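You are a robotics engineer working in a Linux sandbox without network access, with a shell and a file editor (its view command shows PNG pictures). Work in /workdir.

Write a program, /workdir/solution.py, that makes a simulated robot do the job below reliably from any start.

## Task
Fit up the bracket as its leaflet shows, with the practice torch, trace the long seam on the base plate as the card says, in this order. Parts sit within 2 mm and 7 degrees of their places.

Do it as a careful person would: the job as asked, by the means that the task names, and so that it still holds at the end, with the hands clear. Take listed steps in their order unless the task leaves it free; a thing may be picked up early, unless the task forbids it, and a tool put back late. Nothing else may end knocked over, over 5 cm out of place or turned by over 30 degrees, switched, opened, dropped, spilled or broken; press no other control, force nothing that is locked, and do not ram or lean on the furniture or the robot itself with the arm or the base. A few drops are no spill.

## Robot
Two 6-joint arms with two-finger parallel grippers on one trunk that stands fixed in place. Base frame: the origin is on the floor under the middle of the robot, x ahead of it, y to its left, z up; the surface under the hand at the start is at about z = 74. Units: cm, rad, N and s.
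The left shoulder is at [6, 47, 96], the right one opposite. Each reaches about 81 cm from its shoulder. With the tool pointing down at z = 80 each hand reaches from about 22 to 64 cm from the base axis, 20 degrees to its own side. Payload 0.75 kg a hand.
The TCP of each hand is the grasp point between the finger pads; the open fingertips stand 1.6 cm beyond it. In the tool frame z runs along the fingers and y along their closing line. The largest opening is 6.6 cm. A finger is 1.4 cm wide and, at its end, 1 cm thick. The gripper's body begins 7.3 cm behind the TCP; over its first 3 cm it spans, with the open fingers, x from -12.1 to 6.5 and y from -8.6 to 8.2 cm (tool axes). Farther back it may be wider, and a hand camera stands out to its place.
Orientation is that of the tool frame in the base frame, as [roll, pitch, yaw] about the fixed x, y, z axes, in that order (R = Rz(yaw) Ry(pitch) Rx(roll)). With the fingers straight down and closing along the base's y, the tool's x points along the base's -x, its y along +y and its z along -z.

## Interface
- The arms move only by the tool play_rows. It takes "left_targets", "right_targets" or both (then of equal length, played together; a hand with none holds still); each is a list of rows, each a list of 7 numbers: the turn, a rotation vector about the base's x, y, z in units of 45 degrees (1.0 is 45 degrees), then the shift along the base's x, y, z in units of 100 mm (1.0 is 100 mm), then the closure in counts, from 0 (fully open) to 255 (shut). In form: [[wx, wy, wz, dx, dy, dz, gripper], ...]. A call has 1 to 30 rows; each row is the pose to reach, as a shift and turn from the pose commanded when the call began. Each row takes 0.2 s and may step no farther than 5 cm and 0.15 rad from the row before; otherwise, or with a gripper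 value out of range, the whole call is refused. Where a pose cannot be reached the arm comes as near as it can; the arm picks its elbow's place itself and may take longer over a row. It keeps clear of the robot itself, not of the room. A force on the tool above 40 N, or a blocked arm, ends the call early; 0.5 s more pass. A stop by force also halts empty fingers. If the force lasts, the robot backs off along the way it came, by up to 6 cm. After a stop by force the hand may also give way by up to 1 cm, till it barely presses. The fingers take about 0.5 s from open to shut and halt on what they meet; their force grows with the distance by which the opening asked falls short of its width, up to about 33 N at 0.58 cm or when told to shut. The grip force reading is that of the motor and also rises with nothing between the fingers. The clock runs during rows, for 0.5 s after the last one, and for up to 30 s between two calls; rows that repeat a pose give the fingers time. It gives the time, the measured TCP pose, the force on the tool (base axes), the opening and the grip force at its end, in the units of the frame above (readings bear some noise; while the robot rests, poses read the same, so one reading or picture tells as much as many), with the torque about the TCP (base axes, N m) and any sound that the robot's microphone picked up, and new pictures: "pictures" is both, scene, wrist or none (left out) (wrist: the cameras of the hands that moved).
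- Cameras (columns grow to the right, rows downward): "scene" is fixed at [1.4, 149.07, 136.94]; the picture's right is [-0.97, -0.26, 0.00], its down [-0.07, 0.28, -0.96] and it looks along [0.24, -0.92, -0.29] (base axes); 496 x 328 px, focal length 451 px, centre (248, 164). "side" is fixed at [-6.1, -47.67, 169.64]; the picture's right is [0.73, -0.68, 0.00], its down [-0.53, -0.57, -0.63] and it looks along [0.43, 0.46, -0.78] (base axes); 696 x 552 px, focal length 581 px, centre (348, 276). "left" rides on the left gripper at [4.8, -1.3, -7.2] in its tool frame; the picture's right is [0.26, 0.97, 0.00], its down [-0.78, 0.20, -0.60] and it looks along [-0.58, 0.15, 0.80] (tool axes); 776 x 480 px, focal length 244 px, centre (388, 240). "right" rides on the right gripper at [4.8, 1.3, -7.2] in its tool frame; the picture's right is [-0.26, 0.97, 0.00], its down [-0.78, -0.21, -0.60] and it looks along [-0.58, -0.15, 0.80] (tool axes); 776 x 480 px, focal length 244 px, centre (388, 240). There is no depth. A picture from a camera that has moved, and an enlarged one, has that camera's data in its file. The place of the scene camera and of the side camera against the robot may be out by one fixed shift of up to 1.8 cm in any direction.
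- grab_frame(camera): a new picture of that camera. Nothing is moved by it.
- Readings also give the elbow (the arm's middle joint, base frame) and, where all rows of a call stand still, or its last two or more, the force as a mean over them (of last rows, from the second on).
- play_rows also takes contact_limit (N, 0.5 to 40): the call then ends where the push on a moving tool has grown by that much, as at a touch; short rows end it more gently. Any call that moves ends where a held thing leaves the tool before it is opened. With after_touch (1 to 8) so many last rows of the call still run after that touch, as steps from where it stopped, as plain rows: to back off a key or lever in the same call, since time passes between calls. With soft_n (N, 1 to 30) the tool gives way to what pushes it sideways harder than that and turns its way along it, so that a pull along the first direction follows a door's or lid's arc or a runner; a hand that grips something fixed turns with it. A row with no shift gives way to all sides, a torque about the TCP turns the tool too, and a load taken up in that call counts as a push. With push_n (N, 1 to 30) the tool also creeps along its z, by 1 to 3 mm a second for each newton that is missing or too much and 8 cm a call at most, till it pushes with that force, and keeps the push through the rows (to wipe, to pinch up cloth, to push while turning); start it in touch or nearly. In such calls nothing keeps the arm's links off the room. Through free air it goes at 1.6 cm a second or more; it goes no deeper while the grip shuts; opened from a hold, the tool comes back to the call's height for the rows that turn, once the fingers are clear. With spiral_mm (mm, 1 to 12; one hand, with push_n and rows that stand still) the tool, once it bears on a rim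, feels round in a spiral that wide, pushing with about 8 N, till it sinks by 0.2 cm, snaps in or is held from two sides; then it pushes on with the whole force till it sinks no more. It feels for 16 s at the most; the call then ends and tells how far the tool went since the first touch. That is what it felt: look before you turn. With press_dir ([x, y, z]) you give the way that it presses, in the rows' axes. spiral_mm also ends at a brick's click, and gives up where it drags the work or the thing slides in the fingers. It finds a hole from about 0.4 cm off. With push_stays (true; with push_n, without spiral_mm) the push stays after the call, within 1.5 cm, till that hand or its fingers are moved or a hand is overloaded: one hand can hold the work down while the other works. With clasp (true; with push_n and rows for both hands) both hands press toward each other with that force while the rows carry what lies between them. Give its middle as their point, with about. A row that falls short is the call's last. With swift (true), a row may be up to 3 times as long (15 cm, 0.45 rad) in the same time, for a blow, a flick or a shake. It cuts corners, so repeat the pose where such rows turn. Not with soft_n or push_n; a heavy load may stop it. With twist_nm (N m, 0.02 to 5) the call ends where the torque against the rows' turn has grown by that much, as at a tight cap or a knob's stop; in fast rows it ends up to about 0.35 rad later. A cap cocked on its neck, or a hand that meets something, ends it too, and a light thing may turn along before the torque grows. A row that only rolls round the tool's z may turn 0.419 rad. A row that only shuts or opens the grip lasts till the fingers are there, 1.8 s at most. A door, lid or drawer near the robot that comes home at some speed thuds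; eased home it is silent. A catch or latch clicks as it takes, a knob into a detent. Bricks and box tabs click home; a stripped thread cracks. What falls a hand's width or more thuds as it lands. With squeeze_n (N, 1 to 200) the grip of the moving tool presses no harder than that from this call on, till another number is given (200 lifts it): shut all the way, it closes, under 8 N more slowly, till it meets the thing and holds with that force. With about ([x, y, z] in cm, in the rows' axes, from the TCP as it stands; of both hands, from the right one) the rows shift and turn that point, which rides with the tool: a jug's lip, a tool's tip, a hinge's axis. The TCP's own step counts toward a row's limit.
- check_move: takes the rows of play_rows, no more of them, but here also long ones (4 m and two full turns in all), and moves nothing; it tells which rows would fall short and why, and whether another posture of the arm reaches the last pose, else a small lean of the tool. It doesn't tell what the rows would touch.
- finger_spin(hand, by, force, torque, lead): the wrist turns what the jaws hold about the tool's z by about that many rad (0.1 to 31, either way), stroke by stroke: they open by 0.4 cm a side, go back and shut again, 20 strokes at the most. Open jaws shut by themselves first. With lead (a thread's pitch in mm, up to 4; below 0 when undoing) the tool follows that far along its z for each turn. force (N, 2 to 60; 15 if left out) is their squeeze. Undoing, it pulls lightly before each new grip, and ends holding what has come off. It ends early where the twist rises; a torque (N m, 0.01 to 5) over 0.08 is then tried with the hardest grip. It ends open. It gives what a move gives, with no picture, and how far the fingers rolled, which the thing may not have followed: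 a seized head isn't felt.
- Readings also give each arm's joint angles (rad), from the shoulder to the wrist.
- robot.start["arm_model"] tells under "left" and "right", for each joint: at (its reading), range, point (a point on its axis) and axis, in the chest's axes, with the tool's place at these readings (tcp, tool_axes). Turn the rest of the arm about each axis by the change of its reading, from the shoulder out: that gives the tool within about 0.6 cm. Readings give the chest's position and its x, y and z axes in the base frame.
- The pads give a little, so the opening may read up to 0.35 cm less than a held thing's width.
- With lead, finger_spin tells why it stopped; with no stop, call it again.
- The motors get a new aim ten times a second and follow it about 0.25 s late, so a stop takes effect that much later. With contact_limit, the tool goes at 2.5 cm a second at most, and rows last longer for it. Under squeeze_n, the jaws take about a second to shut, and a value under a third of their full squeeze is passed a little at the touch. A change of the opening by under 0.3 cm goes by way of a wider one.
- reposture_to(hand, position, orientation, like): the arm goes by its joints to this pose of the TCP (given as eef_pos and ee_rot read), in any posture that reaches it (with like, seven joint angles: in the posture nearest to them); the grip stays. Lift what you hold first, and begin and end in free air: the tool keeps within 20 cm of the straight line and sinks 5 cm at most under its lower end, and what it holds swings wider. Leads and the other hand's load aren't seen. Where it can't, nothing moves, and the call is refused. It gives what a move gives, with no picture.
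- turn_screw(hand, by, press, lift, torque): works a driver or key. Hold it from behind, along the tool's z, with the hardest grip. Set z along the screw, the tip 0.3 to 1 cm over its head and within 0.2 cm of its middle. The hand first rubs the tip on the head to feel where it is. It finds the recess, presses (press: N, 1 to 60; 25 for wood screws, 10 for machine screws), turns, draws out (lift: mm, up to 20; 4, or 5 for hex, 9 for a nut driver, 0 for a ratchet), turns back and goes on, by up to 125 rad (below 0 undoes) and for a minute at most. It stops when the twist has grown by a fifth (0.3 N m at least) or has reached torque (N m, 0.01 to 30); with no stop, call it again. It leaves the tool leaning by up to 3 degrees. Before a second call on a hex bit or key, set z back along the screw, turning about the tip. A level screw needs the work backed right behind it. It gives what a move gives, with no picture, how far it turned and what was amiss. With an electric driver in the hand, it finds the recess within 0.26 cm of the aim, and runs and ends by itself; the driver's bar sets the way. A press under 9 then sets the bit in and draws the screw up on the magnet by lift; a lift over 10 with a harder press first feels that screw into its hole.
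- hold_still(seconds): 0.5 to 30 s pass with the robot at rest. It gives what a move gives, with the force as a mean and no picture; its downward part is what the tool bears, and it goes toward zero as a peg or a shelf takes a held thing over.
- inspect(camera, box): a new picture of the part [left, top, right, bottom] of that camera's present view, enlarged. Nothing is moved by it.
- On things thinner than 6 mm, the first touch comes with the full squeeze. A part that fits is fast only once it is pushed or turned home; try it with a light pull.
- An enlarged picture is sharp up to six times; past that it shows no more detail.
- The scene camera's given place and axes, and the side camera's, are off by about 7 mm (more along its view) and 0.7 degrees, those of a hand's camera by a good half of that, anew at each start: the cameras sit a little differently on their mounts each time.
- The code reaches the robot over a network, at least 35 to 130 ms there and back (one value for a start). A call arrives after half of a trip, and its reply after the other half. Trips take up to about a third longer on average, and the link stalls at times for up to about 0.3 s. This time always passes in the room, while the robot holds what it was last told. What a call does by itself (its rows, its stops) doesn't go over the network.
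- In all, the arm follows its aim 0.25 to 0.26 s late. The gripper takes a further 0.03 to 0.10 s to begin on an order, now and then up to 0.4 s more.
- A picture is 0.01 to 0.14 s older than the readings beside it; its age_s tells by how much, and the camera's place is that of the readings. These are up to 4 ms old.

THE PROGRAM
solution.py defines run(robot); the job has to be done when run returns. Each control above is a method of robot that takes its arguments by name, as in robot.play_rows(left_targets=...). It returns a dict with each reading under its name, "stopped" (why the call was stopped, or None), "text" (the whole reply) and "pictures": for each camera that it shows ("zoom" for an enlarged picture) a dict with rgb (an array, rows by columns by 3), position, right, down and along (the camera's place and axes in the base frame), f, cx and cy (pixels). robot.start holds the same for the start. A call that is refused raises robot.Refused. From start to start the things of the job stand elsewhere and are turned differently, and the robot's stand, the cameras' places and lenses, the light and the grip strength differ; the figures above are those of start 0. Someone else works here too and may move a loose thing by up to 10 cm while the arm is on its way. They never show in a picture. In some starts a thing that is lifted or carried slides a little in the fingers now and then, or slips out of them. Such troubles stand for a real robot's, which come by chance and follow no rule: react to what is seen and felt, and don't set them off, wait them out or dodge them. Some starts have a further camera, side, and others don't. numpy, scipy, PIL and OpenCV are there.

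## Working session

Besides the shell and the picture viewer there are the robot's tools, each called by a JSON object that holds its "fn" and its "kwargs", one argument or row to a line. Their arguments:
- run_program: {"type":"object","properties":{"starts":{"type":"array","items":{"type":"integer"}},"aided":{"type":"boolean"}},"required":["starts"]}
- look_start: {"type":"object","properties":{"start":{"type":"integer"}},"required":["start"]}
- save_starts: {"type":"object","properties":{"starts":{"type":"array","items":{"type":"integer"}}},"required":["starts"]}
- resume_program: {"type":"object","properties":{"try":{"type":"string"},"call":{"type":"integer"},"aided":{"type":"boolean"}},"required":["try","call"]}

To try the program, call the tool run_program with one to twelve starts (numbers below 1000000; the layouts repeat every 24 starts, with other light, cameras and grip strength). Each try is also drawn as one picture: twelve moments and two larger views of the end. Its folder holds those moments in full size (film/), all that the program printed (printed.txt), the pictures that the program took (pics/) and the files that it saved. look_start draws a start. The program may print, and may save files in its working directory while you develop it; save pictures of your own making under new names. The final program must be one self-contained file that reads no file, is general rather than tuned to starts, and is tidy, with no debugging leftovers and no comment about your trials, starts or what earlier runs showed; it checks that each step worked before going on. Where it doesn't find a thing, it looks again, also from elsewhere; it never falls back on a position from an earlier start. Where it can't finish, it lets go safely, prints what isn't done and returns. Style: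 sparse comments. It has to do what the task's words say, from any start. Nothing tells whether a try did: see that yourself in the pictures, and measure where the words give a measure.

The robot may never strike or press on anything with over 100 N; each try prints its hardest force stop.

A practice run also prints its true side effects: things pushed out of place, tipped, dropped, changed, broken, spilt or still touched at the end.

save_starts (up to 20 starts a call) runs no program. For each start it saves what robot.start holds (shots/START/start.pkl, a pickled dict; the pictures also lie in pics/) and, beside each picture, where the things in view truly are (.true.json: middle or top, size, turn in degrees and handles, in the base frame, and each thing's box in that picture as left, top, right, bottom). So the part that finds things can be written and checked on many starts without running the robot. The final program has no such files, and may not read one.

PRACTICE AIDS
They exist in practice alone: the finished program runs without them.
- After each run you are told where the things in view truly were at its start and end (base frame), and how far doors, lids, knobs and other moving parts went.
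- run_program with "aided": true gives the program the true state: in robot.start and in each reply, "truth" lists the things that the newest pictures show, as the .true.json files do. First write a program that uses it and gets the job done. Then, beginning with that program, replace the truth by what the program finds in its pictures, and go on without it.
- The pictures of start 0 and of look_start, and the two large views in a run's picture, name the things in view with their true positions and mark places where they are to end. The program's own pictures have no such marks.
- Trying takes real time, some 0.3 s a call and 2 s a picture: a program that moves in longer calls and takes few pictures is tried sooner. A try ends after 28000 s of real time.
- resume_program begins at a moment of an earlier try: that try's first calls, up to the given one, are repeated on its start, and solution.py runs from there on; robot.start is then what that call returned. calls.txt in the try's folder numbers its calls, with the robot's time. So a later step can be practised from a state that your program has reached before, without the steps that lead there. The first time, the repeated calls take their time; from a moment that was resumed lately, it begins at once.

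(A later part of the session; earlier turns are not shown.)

```bash
cd /workdir; wc -l src/*.py; ls runs | tail -30; cat src/n_survey.py
```

```text
   200 src/a_geom.py
   141 src/b_models.py
   123 src/c_arm.py
    93 src/d_belief.py
   281 src/e_vision.py
    53 src/f_body.py
   283 src/g_rig.py
   114 src/h_eyes.py
   103 src/j_grasps.py
   226 src/k_plan.py
   453 src/m_skills.py
   187 src/n_survey.py
   224 src/p_job.py
    39 src/x_base.py
   132 src/y_dev.py
  2652 total
032_start5
033_start100
033_start102
033_start103
033_start104
033_start105
033_start106
033_start20
033_start96
033_start97
033_start98
034_start101
034_start105
034_start107
034_start108
034_start109
034_start110
034_start111
034_start97
034_start99
035_start110
035_start112
035_start113
035_start114
035_start115
035_start117
035_start118
035_start119
035_start120
035_start121


# ---------------------------------------------------------------- finding the things

PARTS = ('torch', 'base', 'web', 'end', 'gusset', 'pin 0', 'pin 1')
GRAIN = {'jig': 1.8, 'board': 2.2, 'rest': 1.3, 'leaflet': 3, 'card': 3, 'torch': 1.6, 'base': 1.3, 'web': 1.2,
         'gusset': 0.7, 'end': 0.8, 'pin': 0.7}
# Where each hand's camera goes, and the point that it looks at.
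LOOKOUTS = [{'left': ([17, 12, 119], [44, -2, 74]), 'right': ([17, -20, 119], [43, -14, 74])},
            {'left': ([20, 26, 116], [46, 22, 74]), 'right': ([24, -8, 116], [48, 8, 74])},
            {'left': ([20, 4, 116], [60, -20, 78]), 'right': ([20, -36, 116], [52, -38, 78])},
            {'left': ([42, 34, 116], [52, 12, 74]), 'right': ([40, -44, 116], [48, -24, 74])},
            {'left': ([32, 10, 112], [58, 8, 74]), 'right': ([16, -24, 110], [34, -12, 74])}]


class Survey(Hands):
    def go_to_lookout(self, hand, eye, target):
        along = unit(np.subtract(target, eye))
        camera = pose(eye, tool_axes(along, np.cross(along, np.cross(EZ, along)))) @ spun(EX, rad(-27))
        if not self.held(hand) and self.arms[hand].width < MOST_OPEN - 0.5:
            self.shape_hand(hand, MOST_OPEN)
        self.reach(hand, camera @ self.where(hand, hand + ' camera'))

    def relief(self):
        """The height of the table and of the known things on it, for each square cm."""
        heights = np.full((128, 256), TABLE)
        for name in self.things:
            if name not in SIGNS and self.belief.parent[name] not in HANDS:
                points = apply(self.where(name), SKINS[kind_of(name)])
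                np.maximum.at(heights, tuple(points[:, :2].round().astype(int).T), points[:, 2])
        return heights

    def scatter(self, kind, low, high, step):
        """Random ways for a thing to lie with its middle over a box, clear of what is known; half of them lie on top of that."""
        loose, rng, corners = kind not in FIXTURES, self.rng, SHAPES[kind].corners
        rests, turn = (RESTS[kind], np.pi) if loose else (np.eye(4)[None], 1.0)
        size = norm(np.ptp(corners, axis=0))
        count = int(np.clip(np.prod(np.subtract(high, low)[:2]) * len(rests) * turn * size / step ** 3, 20000, 300000))
        steep = rng.choice([0, min(0.4, 3 / size), 0.7 if kind in PLATES else 0], (3000, 1), p=[0.55, 0.3, 0.15])
        turns = spun(EZ, rng.uniform(-turn, turn, 3000) - np.pi / 2) @ pose(R=rot(rng.normal(size=(3000, 3)) * steep * loose))
        turns = turns @ rests[rng.integers(len(rests), size=3000)]
        turns[:, 2, 3] -= apply(turns, corners)[..., 2].min(1)
        places = shifted(turns[rng.integers(3000, size=count)], rng.uniform(low, high, (count, 3)))
        if loose:
            points = apply(places[::2], SKINS[kind][::len(SKINS[kind]) // 12])
            places[::2, 2, 3] += (self.relief()[tuple(points[..., :2].round().astype(int).T)].T - points[..., 2]).max(1)
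        middles = apply(places, corners.mean(0))
        twins = [norm(middles - self.outline(name).mean(0), axis=1) > 1.7 for name in self.things if kind_of(name) == kind]
        return places[np.all([distances(middles, self.scenery(), 0, 0) > -0.5] + twins, 0)]

    def start_at(self, name, T, camera):
        """Believe a thing to be about where that camera seems to see it."""
        kind, eye, belief = kind_of(name), camera + ' camera', self.belief
        seen = inv(self.where(eye)) @ T
        belief.put(name, eye, seen, 0.08, GRAIN[kind] / 2.5)
        belief.loosen(name, 0, [0, 0, 2], pose(R=seen[:3, :3].T @ turn_onto(EZ, unit(seen[:3, 3]))))
        belief.attach(name, None)
        level = (adjoint(pose(-T[:3, 3])) @ belief.frame(name)[1])[[0, 1, 5]]
        belief.measure(level, np.zeros(3), np.array([1e-3, 1e-3, 0.02] if kind in FIXTURES else [0.3, 0.3, 1]))

    def rests(self, name):
        """Whether a thing would lie still there, without cutting into anything."""
        if name in FIXTURES:
            return True
        points = apply(self.where(name), SKINS[kind_of(name)])
        gaps = distances(points, self.scenery(), 1)
        props = (points[gaps < 0.75] - apply(self.where(name), CENTRE_OF_MASS[kind_of(name)])) @ ring([0, 0, 0], EZ, 1, 12).T
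        return gaps.min() > -0.45 and props.max(0, initial=-9).min() > -0.9 and distances(points, self.scenery(SIGNS), 1).min() < 0.6

    def adopt(self, name, options, pictures, parent=None):
        """Keep the pose that the pictures bear out best: two of them, or one for a known place on a parent.
        Gives the best share that any picture had."""
        before, best, most = self.belief.saved(), (0, None), None
        for T in options if pictures else []:
            if parent:
                self.belief.put(name, parent, T, 0.02, 0.1)
            else:
                self.start_at(name, T, pictures[0].camera)
            if parent and name in PLATES:
                shares = self.check_lean(name, pictures)
            else:
                shares = [self.observe(picture, [name]).get(name) for picture in pictures]
            shares = sorted(filter(None, shares), reverse=True)
            note('trial', name, self.where(name)[:3, 3], self.where(name)[2, :3], np.array(shares), self.rests(name))
            most = max(shares[:1] + [most or 0]) if shares else most
            borne = shares[:1] >= [0.62] if parent else shares[1:2] >= [0.5] and shares[0] >= 0.62 and self.rests(name)
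            if borne and sum(shares) > best[0]:
                best = sum(shares), self.belief.saved()
            self.belief.restore(before)
        if best[0]:
            self.belief.restore(best[1])
            self.things.append(name)
            self.ground(name)
        return most

    def find(self, name, overviews, cameras):
        """Search the overviews for a thing, then close-ups of the likeliest spots."""
        kind, lift = kind_of(name), 0 if name in FIXTURES else 1.2
        step, low, high = GRAIN[kind], [22, -66], [92 if name in SIGNS else 72, 52]
        if name in self.last_seen:
            low, high = (np.clip(self.last_seen[name][:2] + way, low, high) for way in (-17, 17))
        places = self.scatter(kind, [*low, TABLE], [*high, TABLE + lift], step)
        places, merits = search([self.clues(picture) for picture in overviews], kind, places, step, self.rng)
        note('search', name, [(T[:2, 3].round().tolist(), round(float(m), 2)) for T, m in zip(places, merits)][:5])
        middle = [SHAPES[kind].corners.mean(0)]
        for T in places[distinct(places, merits - max(0.16, 0.6 * merits[0]), middle, 3, 3)]:
            pictures, options = self.close_ups(cameras, apply(T, SHAPES[kind].corners), 3), [T]
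            if lift and pictures:
                spot = np.r_[apply(T, CENTRE_OF_MASS[kind])[:2], TABLE + 1.4]
                near = self.scatter(kind, spot - [1.5, 1.5, 1.4], spot + [1.5, 1.5, 1.4], step / 2)
                options, fine = search([self.clues(picture) for picture in pictures], kind, near, step / 2, self.rng)
                note('fine', fine[:6])
                options = options[fine >= 0.8 * fine[0]][:4]
            share = self.adopt(name, options, pictures)
            if name in self.things:
                return
            if (share or 0) >= 0.62:
                self.hints.setdefault(name, apply(T, middle)[0])

    def missing_at_home(self, name, cameras):
        """Look where a part was put, or where it belongs on the board. Tells whether it is seen not to be there."""
        if name in self.placed:
            parent, options = self.placed[name].parent, self.placed[name].pose[None]
        elif name in ON_BOARD and name not in self.taken:
            parent, options = 'board', ON_BOARD[name] @ HALF_TURNS[:{'base': 4, 'web': 1}.get(name, 2)]
        else:
            return True
        if parent not in self.things:
            return False
        pictures = self.close_ups(cameras, apply(self.where(parent) @ options[0], shape_of(name).corners), 3)
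        share = self.adopt(name, options, pictures, parent)
        return share is not None and name not in self.things

    def look_round(self, doubted, insist):
        """From where the hands are: check the doubted things and search for the missing ones."""
        overviews = [self.picture(camera) for camera in self.lenses if camera != 'scene']
        for picture in overviews[1::-1]:
            if 'jig' not in self.things:
                self.find('jig', [picture], sorted(self.lenses, key=lambda camera: camera != picture.camera))
        sure = [name for name in self.things if name in FIXTURES]
        overviews = [picture for picture in overviews if max(self.observe(picture, sure).values(), default=0) >= 0.5]
        cameras = [picture.camera for picture in overviews]
        shares = {}
        for name in set(doubted) - set(FIXTURES):
            self.belief.loosen(name, 0.01, 0.06)
        for name in sorted(doubted, key=lambda name: -len(shape_of(name).marks) * shape_of(name).pitch):
            if shares.get(name, 0) < 0.72:
                pictures = self.close_ups(cameras, self.outline(name), 4)
                for picture in pictures:
                    found = {thing: share for thing, share in self.take_in(picture).items() if thing == name or share >= 0.72}
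                    shares.update({thing: max(share, shares.get(thing, 0)) for thing, share in found.items()})
                if name in shares and name in PLATES and self.belief.parent[name]:
                    shares[name] = max(self.check_lean(name, pictures), default=0)
            if name in shares:
                doubted.remove(name)
                if shares[name] < 0.55:
                    self.forget(name)
                else:
                    self.ground(name)
        wanted = [name for name in FIXTURES + PARTS if name not in self.things and cameras]
        for name in [name for name in wanted if name in FIXTURES]:
            self.find(name, overviews, cameras)
        for name in [name for name in wanted if name in PARTS and (self.missing_at_home(name, cameras) or insist)]:
            if name not in self.things:
                self.find(name, overviews, cameras)

    def survey(self):
        """Look over the table, from one place after another, till each thing is found or seen to be still there."""
        doubted = [name for name in self.things if name != 'jig' and self.belief.parent[name] not in HANDS]
        lookouts = itertools.cycle(LOOKOUTS)
        for attempt in range(10):
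            if attempt == 6:
                self.last_seen.clear()
            hints = [name for name in self.hints if name in PARTS and name not in self.things]
            if hints and attempt % 2 and (attempt > 4 or set(SIGNS) <= set(self.things)):
                points = self.hints.pop(hints[0]) + grid((-4, 0, 4), (-4, 0, 4), (1,))
                for hand in HANDS:
                    self.watch(hand, points, floor=TABLE + 8, stay=False)
            else:
                for hand, (eye, target) in next(lookouts).items():
                    self.go_to_lookout(hand, eye, target)
            self.look_round(doubted, attempt > 3)
            missing = [name for name in FIXTURES + PARTS if name not in self.things]
            note('missing', missing, doubted)
            if not (missing + doubted if attempt < 4 else set(missing) & {'jig', *PARTS}):
                return
        raise Trouble('not found: ' + ', '.join(missing))
```

```bash
cd /workdir; cat src/p_job.py
```

```text
# ---------------------------------------------------------------- the job

Seat = namedtuple('Seat', 'parent pose depth away')
SEATS = {'base': Seat('jig', pose([0, 0, BLOCK_TOP + 0.3]), 0.8, np.zeros(3)),
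         'web': Seat('base', pose([-0.4, 1.6, 0.3]), 0.6, np.zeros(3)),
         'gusset': Seat('base', pose([-5.8, -0.65, 0.3], ACROSS), 0.6, -EY),
         'end': Seat('base', pose([7.14, 0, 0.3], ACROSS), 0.6, EX)}
PIN_SEATS = [Seat('base', pose([x, 0, 0.3]), 2.0, np.zeros(3)) for x in PIN_HOLES]
SEAM = np.array([[-5.55, 1.35, 0.3], [6.89, 1.35, 0.3]])
BEAD = grid(np.arange(-4, 5.4, 0.15), [1.2], [0.45])
ORDER = ('base', 'pin 0', 'pin 1', 'web', 'gusset', 'end')
OVER_JIG = Shape().solid(grid((-13, 13), (-5.2, 5.2), (1.2, 12)), None)


def seats_of(name):
    return PIN_SEATS if kind_of(name) == 'pin' else [SEATS[name]]


def seat_runs(name, seat):
    seated = seat.pose @ like_poses(kind_of(name))
    return np.stack([seated, shifted(seated, seat.away + EZ * (seat.depth + 1.5))], 1)


def seam_runs():
    """Poses of the torch on the base plate from the gusset to the end plate, for each slope and each roll about the nozzle."""
    tips = np.linspace(*SEAM + [[0.65, -0.24, 0.14], [-0.65, -0.24, 0.14]], 3)
    runs = []
    for slope, roll in itertools.product(rad([40, 45, 50]), rad(np.arange(0, 360, 15))):
        middle = rot(-EX * (slope - np.pi / 4)) @ rot(NOZZLE * roll)
        side = np.cross(middle @ NOZZLE, EX)
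        runs.append([pose(tip, rot(side * lean) @ middle) @ pose(-TIP) for tip, lean in zip(tips, rad([-21, 0, 21]))])
    return np.array(runs)


class Job(Survey):
    def __init__(self, robot):
        super().__init__(robot)
        self.traced = False

    def clear_seam_runs(self):
        runs = self.where('base') @ seam_runs()
        body = SKINS['torch'][norm(SKINS['torch'] - TIP, axis=1) > 7]
        return runs[distances(apply(runs, body), self.scenery(['torch']), 2).min((1, 2)) > 1.2]

    def bead(self, cameras):
        """Which points of the seam the cameras see, and which of them show the yellow bead."""
        seen, yellow = np.zeros((2, len(BEAD)), bool)
        for picture in self.close_ups(cameras, apply(self.where('base'), BEAD), 3):
            if self.take_in(picture).get('base', 0) >= 0.6:
                points = apply(self.where('base', picture.camera + ' camera'), BEAD + np.array([0, -0.1, 0.1])[:, None, None] * [0, 1, 1])
                clear = picture.shows(points[0]) & ~np.any([hidden(points[0], shape, T, margin + 0.1)
                                                            for _, (shape, T, margin) in self.screens(picture.camera)], 0)
                paint = cv2.remap(tint_of(picture.blurred(1), YELLOW), picture.pixels(points).astype('f4'), None, cv2.INTER_LINEAR)
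                seen, yellow = seen | clear, yellow | clear & (paint.max(0) > 0.4)
        return seen, yellow

    def check_bead(self):
        """See that the bead is whole, from more places where some of it does not show."""
        seen, yellow = self.bead([*HANDS, 'side'])
        for hand in HANDS:
            if not yellow.all():
                self.watch(hand, apply(self.where('base'), BEAD[~yellow] + 0.14 * EY), stay=False)
                seen, yellow = np.array([seen, yellow]) | self.bead([hand])
        note('bead', seen.mean(), yellow.mean())
        self.traced = (yellow == seen).all()
        if not self.traced:
            raise Trouble('the bead has gaps')

    def trace(self):
        hand, run = self.bring('torch', self.clear_seam_runs, False)
        first, last = (self.where(None, 'base') @ T @ pose(TIP) for T in run[::2])
        tips = np.concatenate([[first], between(first, last, 72)])
        cameras = [hand, other(hand), 'side']

        def tool(tip, standoff=0.0):
            return self.where('base') @ tip @ pose(-TIP - standoff * NOZZLE) @ self.where(hand, 'torch')

        def look():
            self.find_in_hand('torch', cameras, apply(self.where('torch'), [TIP, TIP - 5 * NOZZLE]))
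            note('tip', apply(self.where('torch', 'base'), TIP))
            return apply(self.where('torch', 'base'), TIP)

        self.reach(hand, tool(first, 5))
        sweep = [part for q in self.joints(hand, tool(tips[::18])) for part in self.arm_bulk(hand, q=q)]
        self.watch(other(hand), apply(self.where('base'), tips[::8, :3, 3]), ['torch'], sweep)
        self.look(hand)
        self.look(other(hand))
        for attempt in range(3):
            for standoff in (2.0, 0.8):
                look()
                self.slide(hand, tool(first, standoff), 0.25)
            look()
            point = apply(self.where('torch', hand), TIP)
            self.settle(hand, tool(first, 0.4), point, 0.1, 1)
            self.slide(hand, tool(first), 0.1)
            self.settle(hand, tool(first), point, 0.1, 1)
            misses = [look()[1:] - SEAM[0, 1:]]
            for part in np.split(tips[1:], [20, 42, 64]):
                for piece in np.array_split(part, len(part) // 8):
                    self.play(hand, self.joints(hand, tool(piece)), rest=len(part) < 10, learn=True)
                misses.append(look()[1:] - SEAM[0, 1:])
            self.slide(hand, tool(last, 4), 0.2)
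            note('misses', norm(misses, axis=1))
            if norm(misses, axis=1).max() < 0.47:
                break
            self.play(hand, self.joints(hand, tool(tips[::-3], 4)))
        self.check_plates(hand)

    def height_in(self, name, seat):
        """How high a part stands over its seat; infinite where it is not in it."""
        if self.belief.parent[name] in HANDS:
            return np.inf
        T = inv(seat.pose) @ self.where(name, seat.parent)
        turn = np.arccos(min(T[2, 2], 1)) if kind_of(name) == 'pin' else norm(rotvec(T[:3, :3]))
        if norm(T[:2, 3]) > 0.3 or turn > 0.3 or abs(T[2, 3]) > 1.6:
            return np.inf
        return max(apply(T, x * EX)[2] for x in shape_of(name).corners[:, 0])

    def seated(self, name):
        if name in PLATES:
            return self.height_in(name, SEATS[name]) < 0.19 and self.where(name, 'base')[2, 2] > np.cos(0.06)
        return any(self.height_in(name, seat) < 0.25 for seat in seats_of(name))

    def make_way(self, name):
        """Take off the jig the loose things that are in a part's way."""
        space = [(OVER_JIG, self.where('jig'))]
        for thing in PARTS:
            if thing != name and (thing == 'torch' or min(self.height_in(thing, seat) for seat in seats_of(thing)) > 2):
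                if distances(apply(self.where(thing), SKINS[kind_of(thing)]), space, 1, 0).min() < 0:
                    self.put_down(thing)

    def fit_pin(self):
        """Press home a pin that stands in its hole, or else set the one that is easier to start with."""
        pins, holes = [name for name in PARTS if kind_of(name) == 'pin'], list(PIN_SEATS)
        for name, seat in itertools.product(list(pins), PIN_SEATS):
            if self.height_in(name, seat) < 2:
                if not self.seated(name):
                    return self.press(name)
                pins.remove(name)
                holes = [hole for hole in holes if hole is not seat]
        costs = np.array([[min(self.plan(name, self.where('base') @ seat_runs(name, seat))[1], 99) for seat in holes] for name in pins])
        i, j = np.unravel_index((1.01 * costs + costs[::-1, ::-1]).argmin(), costs.shape)
        self.make_way(pins[i])
        self.seat(pins[i], holes[j])

    def undone(self):
        steps = [name for name in ORDER if name not in self.things or not self.seated(name)]
        return steps + ['seam'] * (not self.traced)

    def next_step(self):
        step = self.undone()[0]
        note('STEP', step)
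        self.traced = False
        for name in filter(None, map(self.held, HANDS)):
            if kind_of(name) != {'seam': 'torch'}.get(step, kind_of(step)):
                self.put_down(name)
        if step == 'seam':
            home = None if self.belief.parent['torch'] in HANDS else self.where('torch')
            self.trace()
            self.traced = True
            self.put_down('torch', home)
        elif kind_of(step) == 'pin':
            self.fit_pin()
        else:
            if step in PLATES and self.height_in(step, SEATS[step]) < 0.3:
                self.straighten(step, self.where('base') @ SEATS[step].pose)
            if not self.seated(step):
                self.make_way(step)
                self.seat(step, SEATS[step])

    def draw_back(self):
        """After a mishap: open the hands that hold nothing, and raise both from what they are near."""
        for hand, arm in self.arms.items():
            if self.room(hand, arm.q[None], self.skin(hand), self.obstacles(hand)) < 1:
                with contextlib.suppress(Trouble):
                    self.slide(hand, shifted(self.where(hand), LIFT * EZ) if self.held(hand) else backed(self.where(hand)), 0.5)

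    def empty_hands(self):
        for name in filter(None, map(self.held, HANDS)):
            self.put_down(name)

    def work(self):
        troubles = []
        for _ in range(20):
            try:
                self.survey()
                if not self.undone() and not any(map(self.held, HANDS)):
                    return self.check_bead()
                if troubles[-2:] == troubles[-1:] * 2 != []:
                    self.empty_hands()
                for _ in range(10):
                    if self.undone():
                        self.next_step()
                self.empty_hands()
            except Trouble as trouble:
                note('TROUBLE', repr(trouble))
                troubles.append(str(trouble))
                if troubles[-5:] == troubles[-1:] * 5:
                    raise
                self.draw_back()

    def leave(self):
        """Lay down what the hands still hold, and take them away."""
        for hand in HANDS:
            with contextlib.suppress(Trouble):
                if self.held(hand):
                    self.put_down(self.held(hand))
                self.park(hand)


def run(robot):
    job = Job(robot)
    try:
        for hand in HANDS:
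            job.go_to_lookout(hand, *LOOKOUTS[0][hand])
            job.calibrate(hand)
        job.work()
    except (Trouble, robot.Refused) as trouble:
        print('Stopped:', trouble)
    job.leave()
    if job.undone():
        print('Not done:', ', '.join(job.undone()))
```

```bash
cd /workdir; cat src/m_skills.py
```

```text
# ---------------------------------------------------------------- handling

PARKED = {'left': np.array([-0.25, -0.45, 1.9, 0, 1.35, 0]), 'right': np.array([0.25, -0.45, 1.9, 0, 1.35, 0])}


class Hands(Planner):
    def __init__(self, robot):
        super().__init__(robot)
        self.taken, self.placed = set(), {}

    def park(self, hand):
        if abs(self.arms[hand].q - PARKED[hand]).max() > 0.1:
            self.travel(hand, PARKED[hand])

    def reach(self, hand, T):
        """Travel to a pose, the other arm making way if need be."""
        goal, rival = self.joints(hand, T), other(hand)
        if leeway(goal) < -0.1:
            raise Trouble(f'the {hand} hand cannot reach there')
        if not self.held(rival):
            path = self.steps(hand, self.arms[hand].q, goal)
            if self.room(hand, path, self.skin(hand), [(shape, T) for shape, T in self.arm_bulk(rival)], 4, -99).min() < 4:
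                self.park(rival)
        self.travel(hand, goal)
        self.check_hold(hand)

    def shape_hand(self, hand, opening):
        """Set the opening of an empty hand, away from all that its fingers could touch."""
        skin = np.vstack([hand_skin(hand, width) for width in np.linspace(self.arms[hand].width, opening, 4)])
        if self.room(hand, self.arms[hand].q[None], skin, self.obstacles(hand)) < 0.5:
            self.park(hand)
        self.grip(hand, opening)

    def watch(self, hand, points, skip=(), sweep=(), floor=TABLE, stay=True):
        """Bring a free hand to where its camera has a good view of the points, across the other hand's view."""
        arm, middle, count, uniform = self.arms[hand], points.mean(0), 900, self.rng.uniform
        along = unit(unit(middle - SHOULDER[hand]) - uniform(0, 1.2, (count, 1)) ** 2 * EZ + self.rng.normal(size=(count, 3)) * 0.6)
        turns = tool_axes(along, np.cross(EZ, along) + self.rng.normal(size=(count, 3)) * 0.4)
        mount = self.where(hand + ' camera', hand)
        ahead = mount[:3, 3] + uniform(15, 40, (count, 1)) * (EZ - uniform(0, 0.4, (count, 1)) * EX)
        q = np.vstack([arm.q] * stay + [self.joints(hand, pose(middle, turns) @ pose(-ahead), 1)])
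        q = q[leeway(q) > 0.05]
        q = q[self.room(hand, q, hand_skin(hand, MOST_OPEN), self.obstacles(hand) + list(sweep), 5, floor) > 3.5]
        eyes = self.true_pose(hand, q) @ mount
        local, sight = apply(inv(eyes), points), middle - eyes[:, :3, 3]
        seen = self.lenses[hand].shows(local, 15)
        for shape, T in hand_bulk(hand, inv(mount), arm.width)[1:]:
            seen[seen] = ~hidden(local[seen], shape, T, 0)
        for (k, point), (shape, T) in itertools.product(enumerate(points), self.obstacles(hand, skip)):
            seen[:, k] &= ~hidden(eyes[:, :3, 3] - point, shape, shifted(T, -point), -0.05)
        crossing = norm(np.cross(unit(sight), unit(middle - self.where(other(hand) + ' camera')[:3, 3])), axis=1)
        change = norm(unit(sight) - unit(middle - self.where(hand + ' camera')[:3, 3]), axis=1)
        merit = seen.mean(1) ** 2 * (0.5 + crossing) / (norm(sight, axis=1) + 14)
        merit *= 1 - 0.25 * (q != arm.q).any(1) if stay else ramp(change, 0, 0.6)
        for best in q[np.argsort(-merit)[:3]]:
            if (best == arm.q).all():
                return
            path = self.route(hand, best)
            if path is not None:
                self.play(hand, path)
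                return

    def outline(self, name):
        skin = SKINS.get(kind_of(name), shape_of(name).corners)
        return apply(self.where(name), skin[::len(skin) // 30 + 1])

    def study(self, name, cameras):
        """Look at a thing and what is round it. Gives the best share of its edges that was seen."""
        shares = [self.take_in(picture).get(name) for picture in self.close_ups(cameras, self.outline(name), 4)]
        return max([share for share in shares if share is not None], default=None)

    def check_lean(self, name, pictures):
        """A plate in its slots stands upright or leans well over. Gives its share of each picture."""
        T = now = self.belief.local[name] @ spun(EX, -np.arcsin(self.belief.local[name][2, 1]))
        if name in self.placed:
            T = self.placed[name].pose
        differs = abs(twist_of(inv(T) @ now) * [0, 8, 8, 1, 1, 1.5]).max() > 0.3
        self.belief.put(name, self.belief.parent[name], T, 0.012, 0.05 if name in self.placed else 0.1)
        shares = self.hunt(name, [T, now] if differs else [T], pictures, [name], -1)
        if any(0 < share < 0.6 for share in shares):
            upright = self.belief.saved()
            self.belief.loosen(name, [0.05, 0, 0], 0.04)
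            leaning = self.hunt(name, T @ spun(EX, [-0.42, -0.28, -0.15, 0.15, 0.28, 0.42]), pictures, [name], sum(shares) + 0.2)
            if leaning:
                return leaning
            self.belief.restore(upright)
        return shares

    def ground(self, name):
        """A loose thing rests on what is under it and does not sink into that. A plate that is nearly level is level."""
        if name in FIXTURES or self.belief.parent[name]:
            return
        up = self.where(name)[:3, :3] @ RESTS[kind_of(name)][0, 2, :3]
        if name in ('base', *PLATES) and np.ptp((shape_of(name).corners @ self.where(name)[:3, :3].T)[:, :2] @ up[:2]) < 0.35 < abs(up[2]):
            self.belief.loosen(name, 0.02, 0)
            self.belief.measure(self.belief.frame(name)[1][:2], np.cross(up, EZ * up[2])[:2], 0.002)
        for attempt in range(3):
            T, J = self.belief.frame(name)
            points = apply(T, SKINS[kind_of(name)])
            gaps, raised = distances(np.stack([points, points + 0.1 * EZ]), self.scenery([name]), 1)
            lowest = np.where(raised - gaps > 0.09, gaps, np.inf).argmin()
            if -0.6 < gaps[lowest] < (-0.04 if attempt else 0.7):
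                self.belief.loosen(name, 0, gaps[lowest] / 2 * EZ, pose(R=T[:3, :3].T))
                self.belief.measure((adjoint(pose(-points[lowest])) @ J)[5:], -gaps[[lowest]], 0.04)

    def allow_slip(self, name, turn, shift):
        """A held thing may turn and slide in the plane of the pads. A plate that is held by its faces hardly tilts."""
        hand = self.belief.parent[name]
        tilt = 0.03 if self.arms[hand].width < 0.7 else 0.15
        self.belief.loosen(name, turn * np.array([tilt, 1, tilt]), shift * np.array([1, 0.1, 1]), self.where(hand, name))

    def far_slides(self, name, pictures, count=30000):
        """Of all ways that a held thing can sit between the fingers, those that the pictures suggest."""
        hand, shape = self.belief.parent[name], shape_of(name)
        pinched = self.rng.choice(apply(self.where(name, hand), SKINS[kind_of(name)]), count) * [1, 0, 1]
        slides = pose(self.rng.uniform(-6, 1, (count, 1)) * EZ) @ spun(EY, self.rng.uniform(-np.pi, np.pi, count)) @ pose(-pinched)
        places, views = self.where(hand) @ slides @ self.where(name, hand), [self.clues(picture, name) for picture in pictures]
        merits = sum(view.edged(shape, places, 0.6, self.rng) * view.painted(shape, places, 0.6) for view in views)
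        return slides[distinct(places, merits, shape.corners[::3], 1.5, 12)]

    def find_in_hand(self, name, cameras, points=None):
        """See how a held thing sits, and hunt for it where it has slid. Gives each camera's share of it."""
        hand = self.belief.parent[name]
        pictures = self.close_ups(cameras, self.outline(name) if points is None else points, 4)
        self.allow_slip(name, 0.02, 0.08)
        shares = {picture.camera: self.take_in(picture).get(name) for picture in pictures}
        pictures = [picture for picture in pictures if shares[picture.camera] is not None]
        shares = {picture.camera: shares[picture.camera] for picture in pictures}
        if min(shares.values(), default=1) < 0.45 or max(shares.values(), default=1) < 0.55:
            before = self.belief.saved()
            self.allow_slip(name, 0.12, 0.4)
            slides = nudge(self.rng.normal(size=(24, 6)) * [0, 0.4, 0, 0.8, 0, 0.8] * np.linspace(0, 1, 24)[:, None] ** 0.5)
            if len(shares) > 1 and max(shares.values()) < 0.5:
                slides = np.concatenate([slides, self.far_slides(name, pictures)])
            bar = max(sum(shares.values()) + 0.25, 0.6 * len(shares))
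            found = self.hunt(name, slides @ self.where(name, hand), pictures[::-1], [name], bar)
            note('hunted', name, shares, found)
            if found:
                return dict(zip(shares, found[::-1]))
            self.belief.restore(before)
            if max(shares.values()) < 0.5:
                raise Lost(name)
        return shares

    def close_on(self, name, hand, grasp, place):
        """Shut a hand on a thing, as if that were at the place. Gives how the thing then sits in the hand."""
        giver, like = self.belief.parent[name], inv(self.where(name)) @ place

        def goal():
            return self.where(name) @ like @ grasp.pose

        self.shape_hand(hand, grasp.opening)
        self.reach(hand, backed(goal()))
        if giver in HANDS:
            if self.find_in_hand(name, [giver, hand]).get(hand, 1) < 0.45:
                raise Trouble(f'the {hand} hand does not make out the {name}')
        else:
            self.belief.loosen(name, [0, 0, 0.01], [0.1, 0.1, 0.02], pose(R=self.where(name)[:3, :3].T))
            share = self.study(name, [hand])
            if share is None or 0.3 < share < 0.5:
                self.watch(other(hand), self.outline(name), [name])
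                share = self.study(name, [other(hand), 'side'])
            if (share or 0) < 0.5:
                self.lose(name)
        back = self.clear_at(hand, name, like @ grasp.pose)
        self.slide(hand, backed(goal(), back))
        self.study(name, [hand, giver])
        self.settle(hand, backed(goal(), back), tolerance=0.15)
        self.slide(hand, goal(), 0.5, contact_limit=18)
        if gap(self.where(hand), goal())[0] > 0.7:
            self.slide(hand, backed(goal()))
            raise Trouble(f'the {hand} hand touched something on its way to the {name}')
        self.settle(hand, goal(), tolerance=0.1, upright=0.7)
        if giver is None:
            self.touch_down(hand, name)
        off = twist_of(inv(self.where(hand)) @ goal()) * [0, 1, 0, 1, 0, 1]
        if abs(self.grip(hand, 0) - grasp.width + 0.1) > 0.35:
            self.let_go(hand, grasp.opening)
            if giver in HANDS:
                raise Trouble(f'the {hand} hand missed the {name}')
            self.lose(name)
        return nudge(off) @ inv(grasp.pose)

    def pick(self, name, hand, grasp, run):
        """Take a thing from where it rests, or from the other hand."""
        giver = self.belief.parent[name]
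        in_hand = self.close_on(name, hand, grasp, run[0])
        self.taken.add(name)
        self.placed.pop(name, None)
        drag = (run[-1] - run[0])[:3, 3] * [1, 1, 0]
        if norm(drag) > 1:
            self.slide(hand, shifted(self.where(hand), drag + 0.3 * EZ), 0.5)
        self.belief.put(name, hand, in_hand, [0.006, 0.04, 0.006], [0.15, 0.015, 0.15])
        if giver in HANDS:
            self.steady(hand)
            self.let_go(giver, self.arms[giver].width + 1.6)
        else:
            self.slide(hand, shifted(self.where(hand), LIFT * EZ), 0.6)
        self.check_hold(hand)
        self.find_in_hand(name, [hand, giver])
        if giver is None and name in LOOKALIKES:
            pictures = self.close_ups([hand, other(hand), 'side'], self.outline(name), 3)
            self.hunt(name, self.belief.local[name] @ LOOKALIKES[name], pictures, [name], 0, 1)

    def straighten(self, name, place):
        """Set a leaning plate upright, by shutting the fingers on it where it should stand."""
        grasps = grasps_of(name)
        grasps = Grasp(*(values[grasps.width < 1] for values in grasps._replace(opening=grasps.opening + 2.2)))
        costs = np.array([self.fits(hand, name, grasps, place[None, None])[0] for hand in HANDS]) + grasps.cost / 3
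        h, j = np.unravel_index(costs.argmin(), costs.shape)
        if np.isfinite(costs[h, j]):
            self.close_on(name, HANDS[h], Grasp(*(values[j] for values in grasps)), place)
            self.let_go(HANDS[h], grasps.opening[j])
            self.belief.put(name, 'base', self.where(None, 'base') @ place, 0.02, 0.08)
            self.check_plates(HANDS[h])

    def check_plates(self, hand):
        """See whether the plates that stand in the base plate have come to lean."""
        plates = [name for name in PLATES if name in self.things and self.belief.parent[name] == 'base']
        if plates:
            pictures = self.close_ups([other(hand), 'side', hand], np.vstack([self.outline(name) for name in plates]), 2)
            for picture in pictures:
                self.take_in(picture)
            for name in plates:
                self.check_lean(name, pictures)

    def clear_at(self, hand, name, tool):
        """How far behind a grasp the fingertips are clear of the thing."""
        skin = apply(inv(tool), SKINS[kind_of(name)])
        return min(PAD_END + 0.4 - skin[abs(skin[:, 0]) < 1.5, 2].min(initial=1), BACK_OFF)

    def steady(self, hand):
        """Take up or give up a weight without moving."""
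        self.play(hand, self.arms[hand].q[None])

    def let_go(self, hand, opening):
        self.steady(hand)
        self.grip(hand, opening)
        self.slide(hand, backed(self.where(hand)), 0.7)

    def bring(self, name, runs, opens=True):
        """Get a thing into a hand that can take it along one of the runs. Gives the hand and the run."""
        for _ in range(10):
            step, cost = self.plan(name, runs(), opens)
            holder = self.belief.parent[name]
            if np.isinf(cost):
                self.unblock(name, runs, opens)
            elif step.action == 'finish':
                return step.hand, step.run
            elif step.action == 'lay':
                self.lay(name, holder, step.run[0])
            elif step.action == 'pass':
                self.reach(holder, step.run[0] @ self.where(holder, name))
                self.pick(name, step.hand, step.grasp, [self.where(name)])
            else:
                self.pick(name, step.hand, step.grasp, step.run)
        raise Trouble(f'no way to bring the {name} to its place')

    def put_down(self, name, home=None):
        """Lay a thing back where it was, if the hand can do that directly, or else on a free part of the table."""
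        if home is not None and self.can_go(name, with_lift(home[None])):
            return self.lay(name, self.belief.parent[name], home)
        places = self.free_places(name)
        hand, run = self.bring(name, lambda: with_lift(places))
        self.lay(name, hand, run[0])

    def in_the_way(self, name, possible):
        """The fewest movable things that have to go before something is possible."""
        def possible_without(gone):
            self.things = [thing for thing in everything if thing not in gone]
            result = possible()
            self.things = everything
            return result

        everything = self.things
        gone = [thing for thing in everything if thing not in (name, *FIXTURES) and self.belief.parent[thing] in (None, 'board')]
        if not possible_without(gone):
            return []
        for thing in sorted(gone, key=lambda thing: self.belief.parent[thing] is None):
            if possible_without(set(gone) - {thing}):
                gone.remove(thing)
        return gone

    def unblock(self, name, runs, opens):
        """Free the hand, or take away what is in the way, or push the thing to where it can be grasped."""
        def can_bring():
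            return self.pickings(name, grasps)[1] and any(np.isfinite(self.fits(hand, name, grasps, runs(), opens)).any() for hand in HANDS)

        def clear(things):
            for thing in things:
                if np.isfinite(self.plan(thing, with_lift(self.free_places(thing)))[1]):
                    self.put_down(thing)
                    return True

        grasps = grasps_of(kind_of(name))
        if self.belief.parent[name] in HANDS:
            done = clear([name])
        else:
            done = (clear(self.in_the_way(name, can_bring)) or self.shove(name)
                    or clear(self.in_the_way(name, lambda: self.plan_shove(name))))
        if not done:
            raise Trouble(f'no way to move the {name}')

    def shove(self, name):
        """Push a thing along with the fingertips. Tells whether there was a way to."""
        planned, start = self.plan_shove(name), self.where(name)
        if not planned:
            return False
        hand, stroke, opening, place = planned
        self.shape_hand(hand, opening)
        self.reach(hand, backed(stroke[0]))
        if (self.study(name, [hand, 'side']) or 0) < 0.5 or gap(start, self.where(name))[0] > 1:
            self.lose(name)
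        moved = self.where(name) @ inv(start)
        stroke = shifted(stroke, (moved @ stroke[0] - stroke[0])[:3, 3])
        self.settle(hand, backed(stroke[0], 1.2), tolerance=0.15)
        self.slide(hand, stroke[0], 0.5)
        self.touch_down(hand, name)
        self.play(hand, self.joints(hand, shifted(stroke, (self.where(hand) - stroke[0])[2, 3] * EZ)), push=2)
        note('shoved', (self.where(hand) - stroke[-1])[:3, 3], self.arms[hand].force, place[:3, 3])
        self.slide(hand, backed(stroke[-3]), 0.6)
        self.belief.put(name, None, place, [0.03, 0.03, 0.15], [0.6, 0.6, 0.1])
        self.taken.add(name)
        self.check_resting(name, hand)
        return True

    def touch_down(self, hand, name):
        """Bring fingertips that are just over what a thing lies on down onto that."""
        tips = apply(self.where(hand), hand_skin(hand, self.arms[hand].width)[:2 * len(FINGER_SKIN)])
        under, lower = distances(np.stack([tips, tips - 0.1 * EZ]), self.scenery([name]), 1).min(1)
        if under - lower > 0.09 and under < 0.4:
            self.slide(hand, shifted(self.where(hand), -(under + 0.05) * EZ), 0.1)

    def check_resting(self, name, hand):
        if (self.study(name, [hand, other(hand), 'side']) or 0) < 0.55:
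            self.lose(name)
        self.ground(name)

    def lay(self, name, hand, place):
        self.reach(hand, shifted(place, LIFT * EZ) @ self.where(hand, name))
        self.watch(other(hand), self.outline(name), [name])
        with contextlib.suppress(Lost):
            self.find_in_hand(name, [hand, other(hand)])
        self.slide(hand, shifted(place, 0.5 * EZ) @ self.where(hand, name), 0.5)
        self.settle(hand, shifted(place, 0.5 * EZ) @ self.where(hand, name), tolerance=0.15)
        self.sink(hand, lambda height: shifted(place, height * EZ) @ self.where(hand, name))
        self.belief.put(name, None, shifted(place, -LET_FALL * (name in PLATES) * EZ), 0.05, [0.3, 0.3, 0.05])
        self.let_go(hand, self.arms[hand].width + 1.6)
        self.check_resting(name, hand)

    def enter(self, hand, tool, rim, foot):
        """Take a held thing's foot past the rim of its opening: by the shoulder alone, so that it cannot drift."""
        arm, entry = self.arms[hand], self.joints(hand, tool(rim - 0.05))
        down = np.eye(6)[1] / -jacobian(hand, entry, foot)[5, 1]
        self.settle(hand, self.true_pose(hand, entry - 0.3 * down), foot, 0.05, 0.3)
        note('over', (self.where(hand) - tool(rim))[:3, 3])
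        drop = apply(self.where(hand) - tool(rim - 0.25), foot)[2]
        self.play(hand, np.linspace(arm.q, arm.q + drop * down, 6)[1:], rest=False)

    def sink(self, hand, tool, force=4, clicks=False):
        """Go on down to height 0, pressing a little where it sticks, and harder where a click is due."""
        def height():
            return (self.where(hand) - tool(0))[2, 3]

        push = 0
        self.heard.clear()
        for _ in range(16):
            before = height()
            self.slide(hand, tool(max(before - 0.35, -0.2)), 0.12, rest=False, push=push)
            note('sink', push, round(height(), 2), self.arms[hand].force)
            if before - height() < 0.12:
                push += 4
            if self.clicked() or push > (20 if clicks and height() < 1 else force if height() > 0.15 else 0):
                return

    def clicked(self):
        return any('snap' in sound or 'click' in sound for sound in self.heard)

    def seat(self, name, seat):
        def runs():
            return self.where(seat.parent) @ seat_runs(name, seat)

        hand, run = self.bring(name, runs)
        seated, cameras = inv(self.where(seat.parent)) @ run[0], [hand, other(hand), 'side']
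        is_pin, corners = kind_of(name) == 'pin', shape_of(name).corners

        def tool(height, away=0.0):
            return self.where(seat.parent) @ shifted(seated, height * EZ + away * seat.away) @ self.where(hand, name)

        self.reach(hand, tool(seat.depth + 2.5, 1.5))
        points = apply(run[0] @ inv(self.where(name)), self.outline(name))
        self.watch(other(hand), points, [name])
        self.look(hand)
        self.find_in_hand(name, cameras)
        for attempt in range(5):
            if not self.can_go(name, runs()):
                return self.slide(hand, shifted(self.where(hand), LIFT * EZ))
            self.slide(hand, tool(seat.depth + 0.9, 0.4), 0.6, rest=False)
            self.slide(hand, tool(seat.depth + 0.35), 0.2)
            if self.find_in_hand(name, cameras[:2]).get(other(hand), 0) < 0.5 or attempt in (2, 4):
                self.watch(other(hand), points, [name], stay=False)
                self.look(other(hand))
                self.find_in_hand(name, cameras[:2])
            self.enter(hand, tool, seat.depth, apply(self.where(name, hand), -seat.depth * EZ * (name != 'base')))
            self.sink(hand, tool, 4 if name in PLATES else 8, is_pin)
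            self.find_in_hand(name, cameras[:2])
            heights = apply(self.where(name, seat.parent) - seated, corners)[:, 2]
            note('down', apply(self.where(name, seat.parent) - seated, corners).mean(0), heights.max(), self.arms[hand].force)
            if heights.max() < (1.0 if is_pin else 0.25):
                break
            self.slide(hand, shifted(self.where(hand), EZ * (seat.depth + 0.6 - heights.min())), 0.3)
        else:
            raise Trouble(f'the {name} does not go in')
        self.belief.attach(name, seat.parent)
        self.placed[name] = seat
        self.let_go(hand, self.arms[hand].width + 1.6)
        self.belief.loosen(name, 0.06, 0.12)
        self.study(name, [other(hand), hand])
        self.check_plates(hand)
        note('seated', twist_of(inv(seated) @ self.where(name, seat.parent)))
        if is_pin and not self.clicked():
            self.press(name)

    def press(self, name):
        """Press a pin home with shut fingertips."""
        tips = fingertips(range(0, 360, 20), 0)

        def top():
            return pose(apply(self.where(name), 2.4 * EZ))

        costs = np.array([self.fits(hand, name, tips, with_lift(top()[None]))[0] for hand in HANDS]) + tips.cost
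        h, j = np.unravel_index(costs.argmin(), costs.shape)
        hand = HANDS[h]
        if np.isinf(costs[h, j]):
            raise Trouble(f'no way to press the {name}')

        def goal(height):
            return shifted(top() @ tips.pose[j], height * EZ)

        self.shape_hand(hand, 0)
        self.reach(hand, goal(3))
        self.look(hand)
        self.slide(hand, goal(0.8))
        self.study(name, [hand])
        self.settle(hand, goal(0.5), [0, 0, PAD_END], 0.12)
        self.sink(hand, lambda height: goal(height - 0.5), 8, True)
        self.steady(hand)
        self.slide(hand, goal(3))
        self.belief.loosen(name, 0.05, [0.05, 0.05, 0.4])
        self.study(name, [hand])
        note('pressed', self.where(name, 'base')[:3, 3])
```

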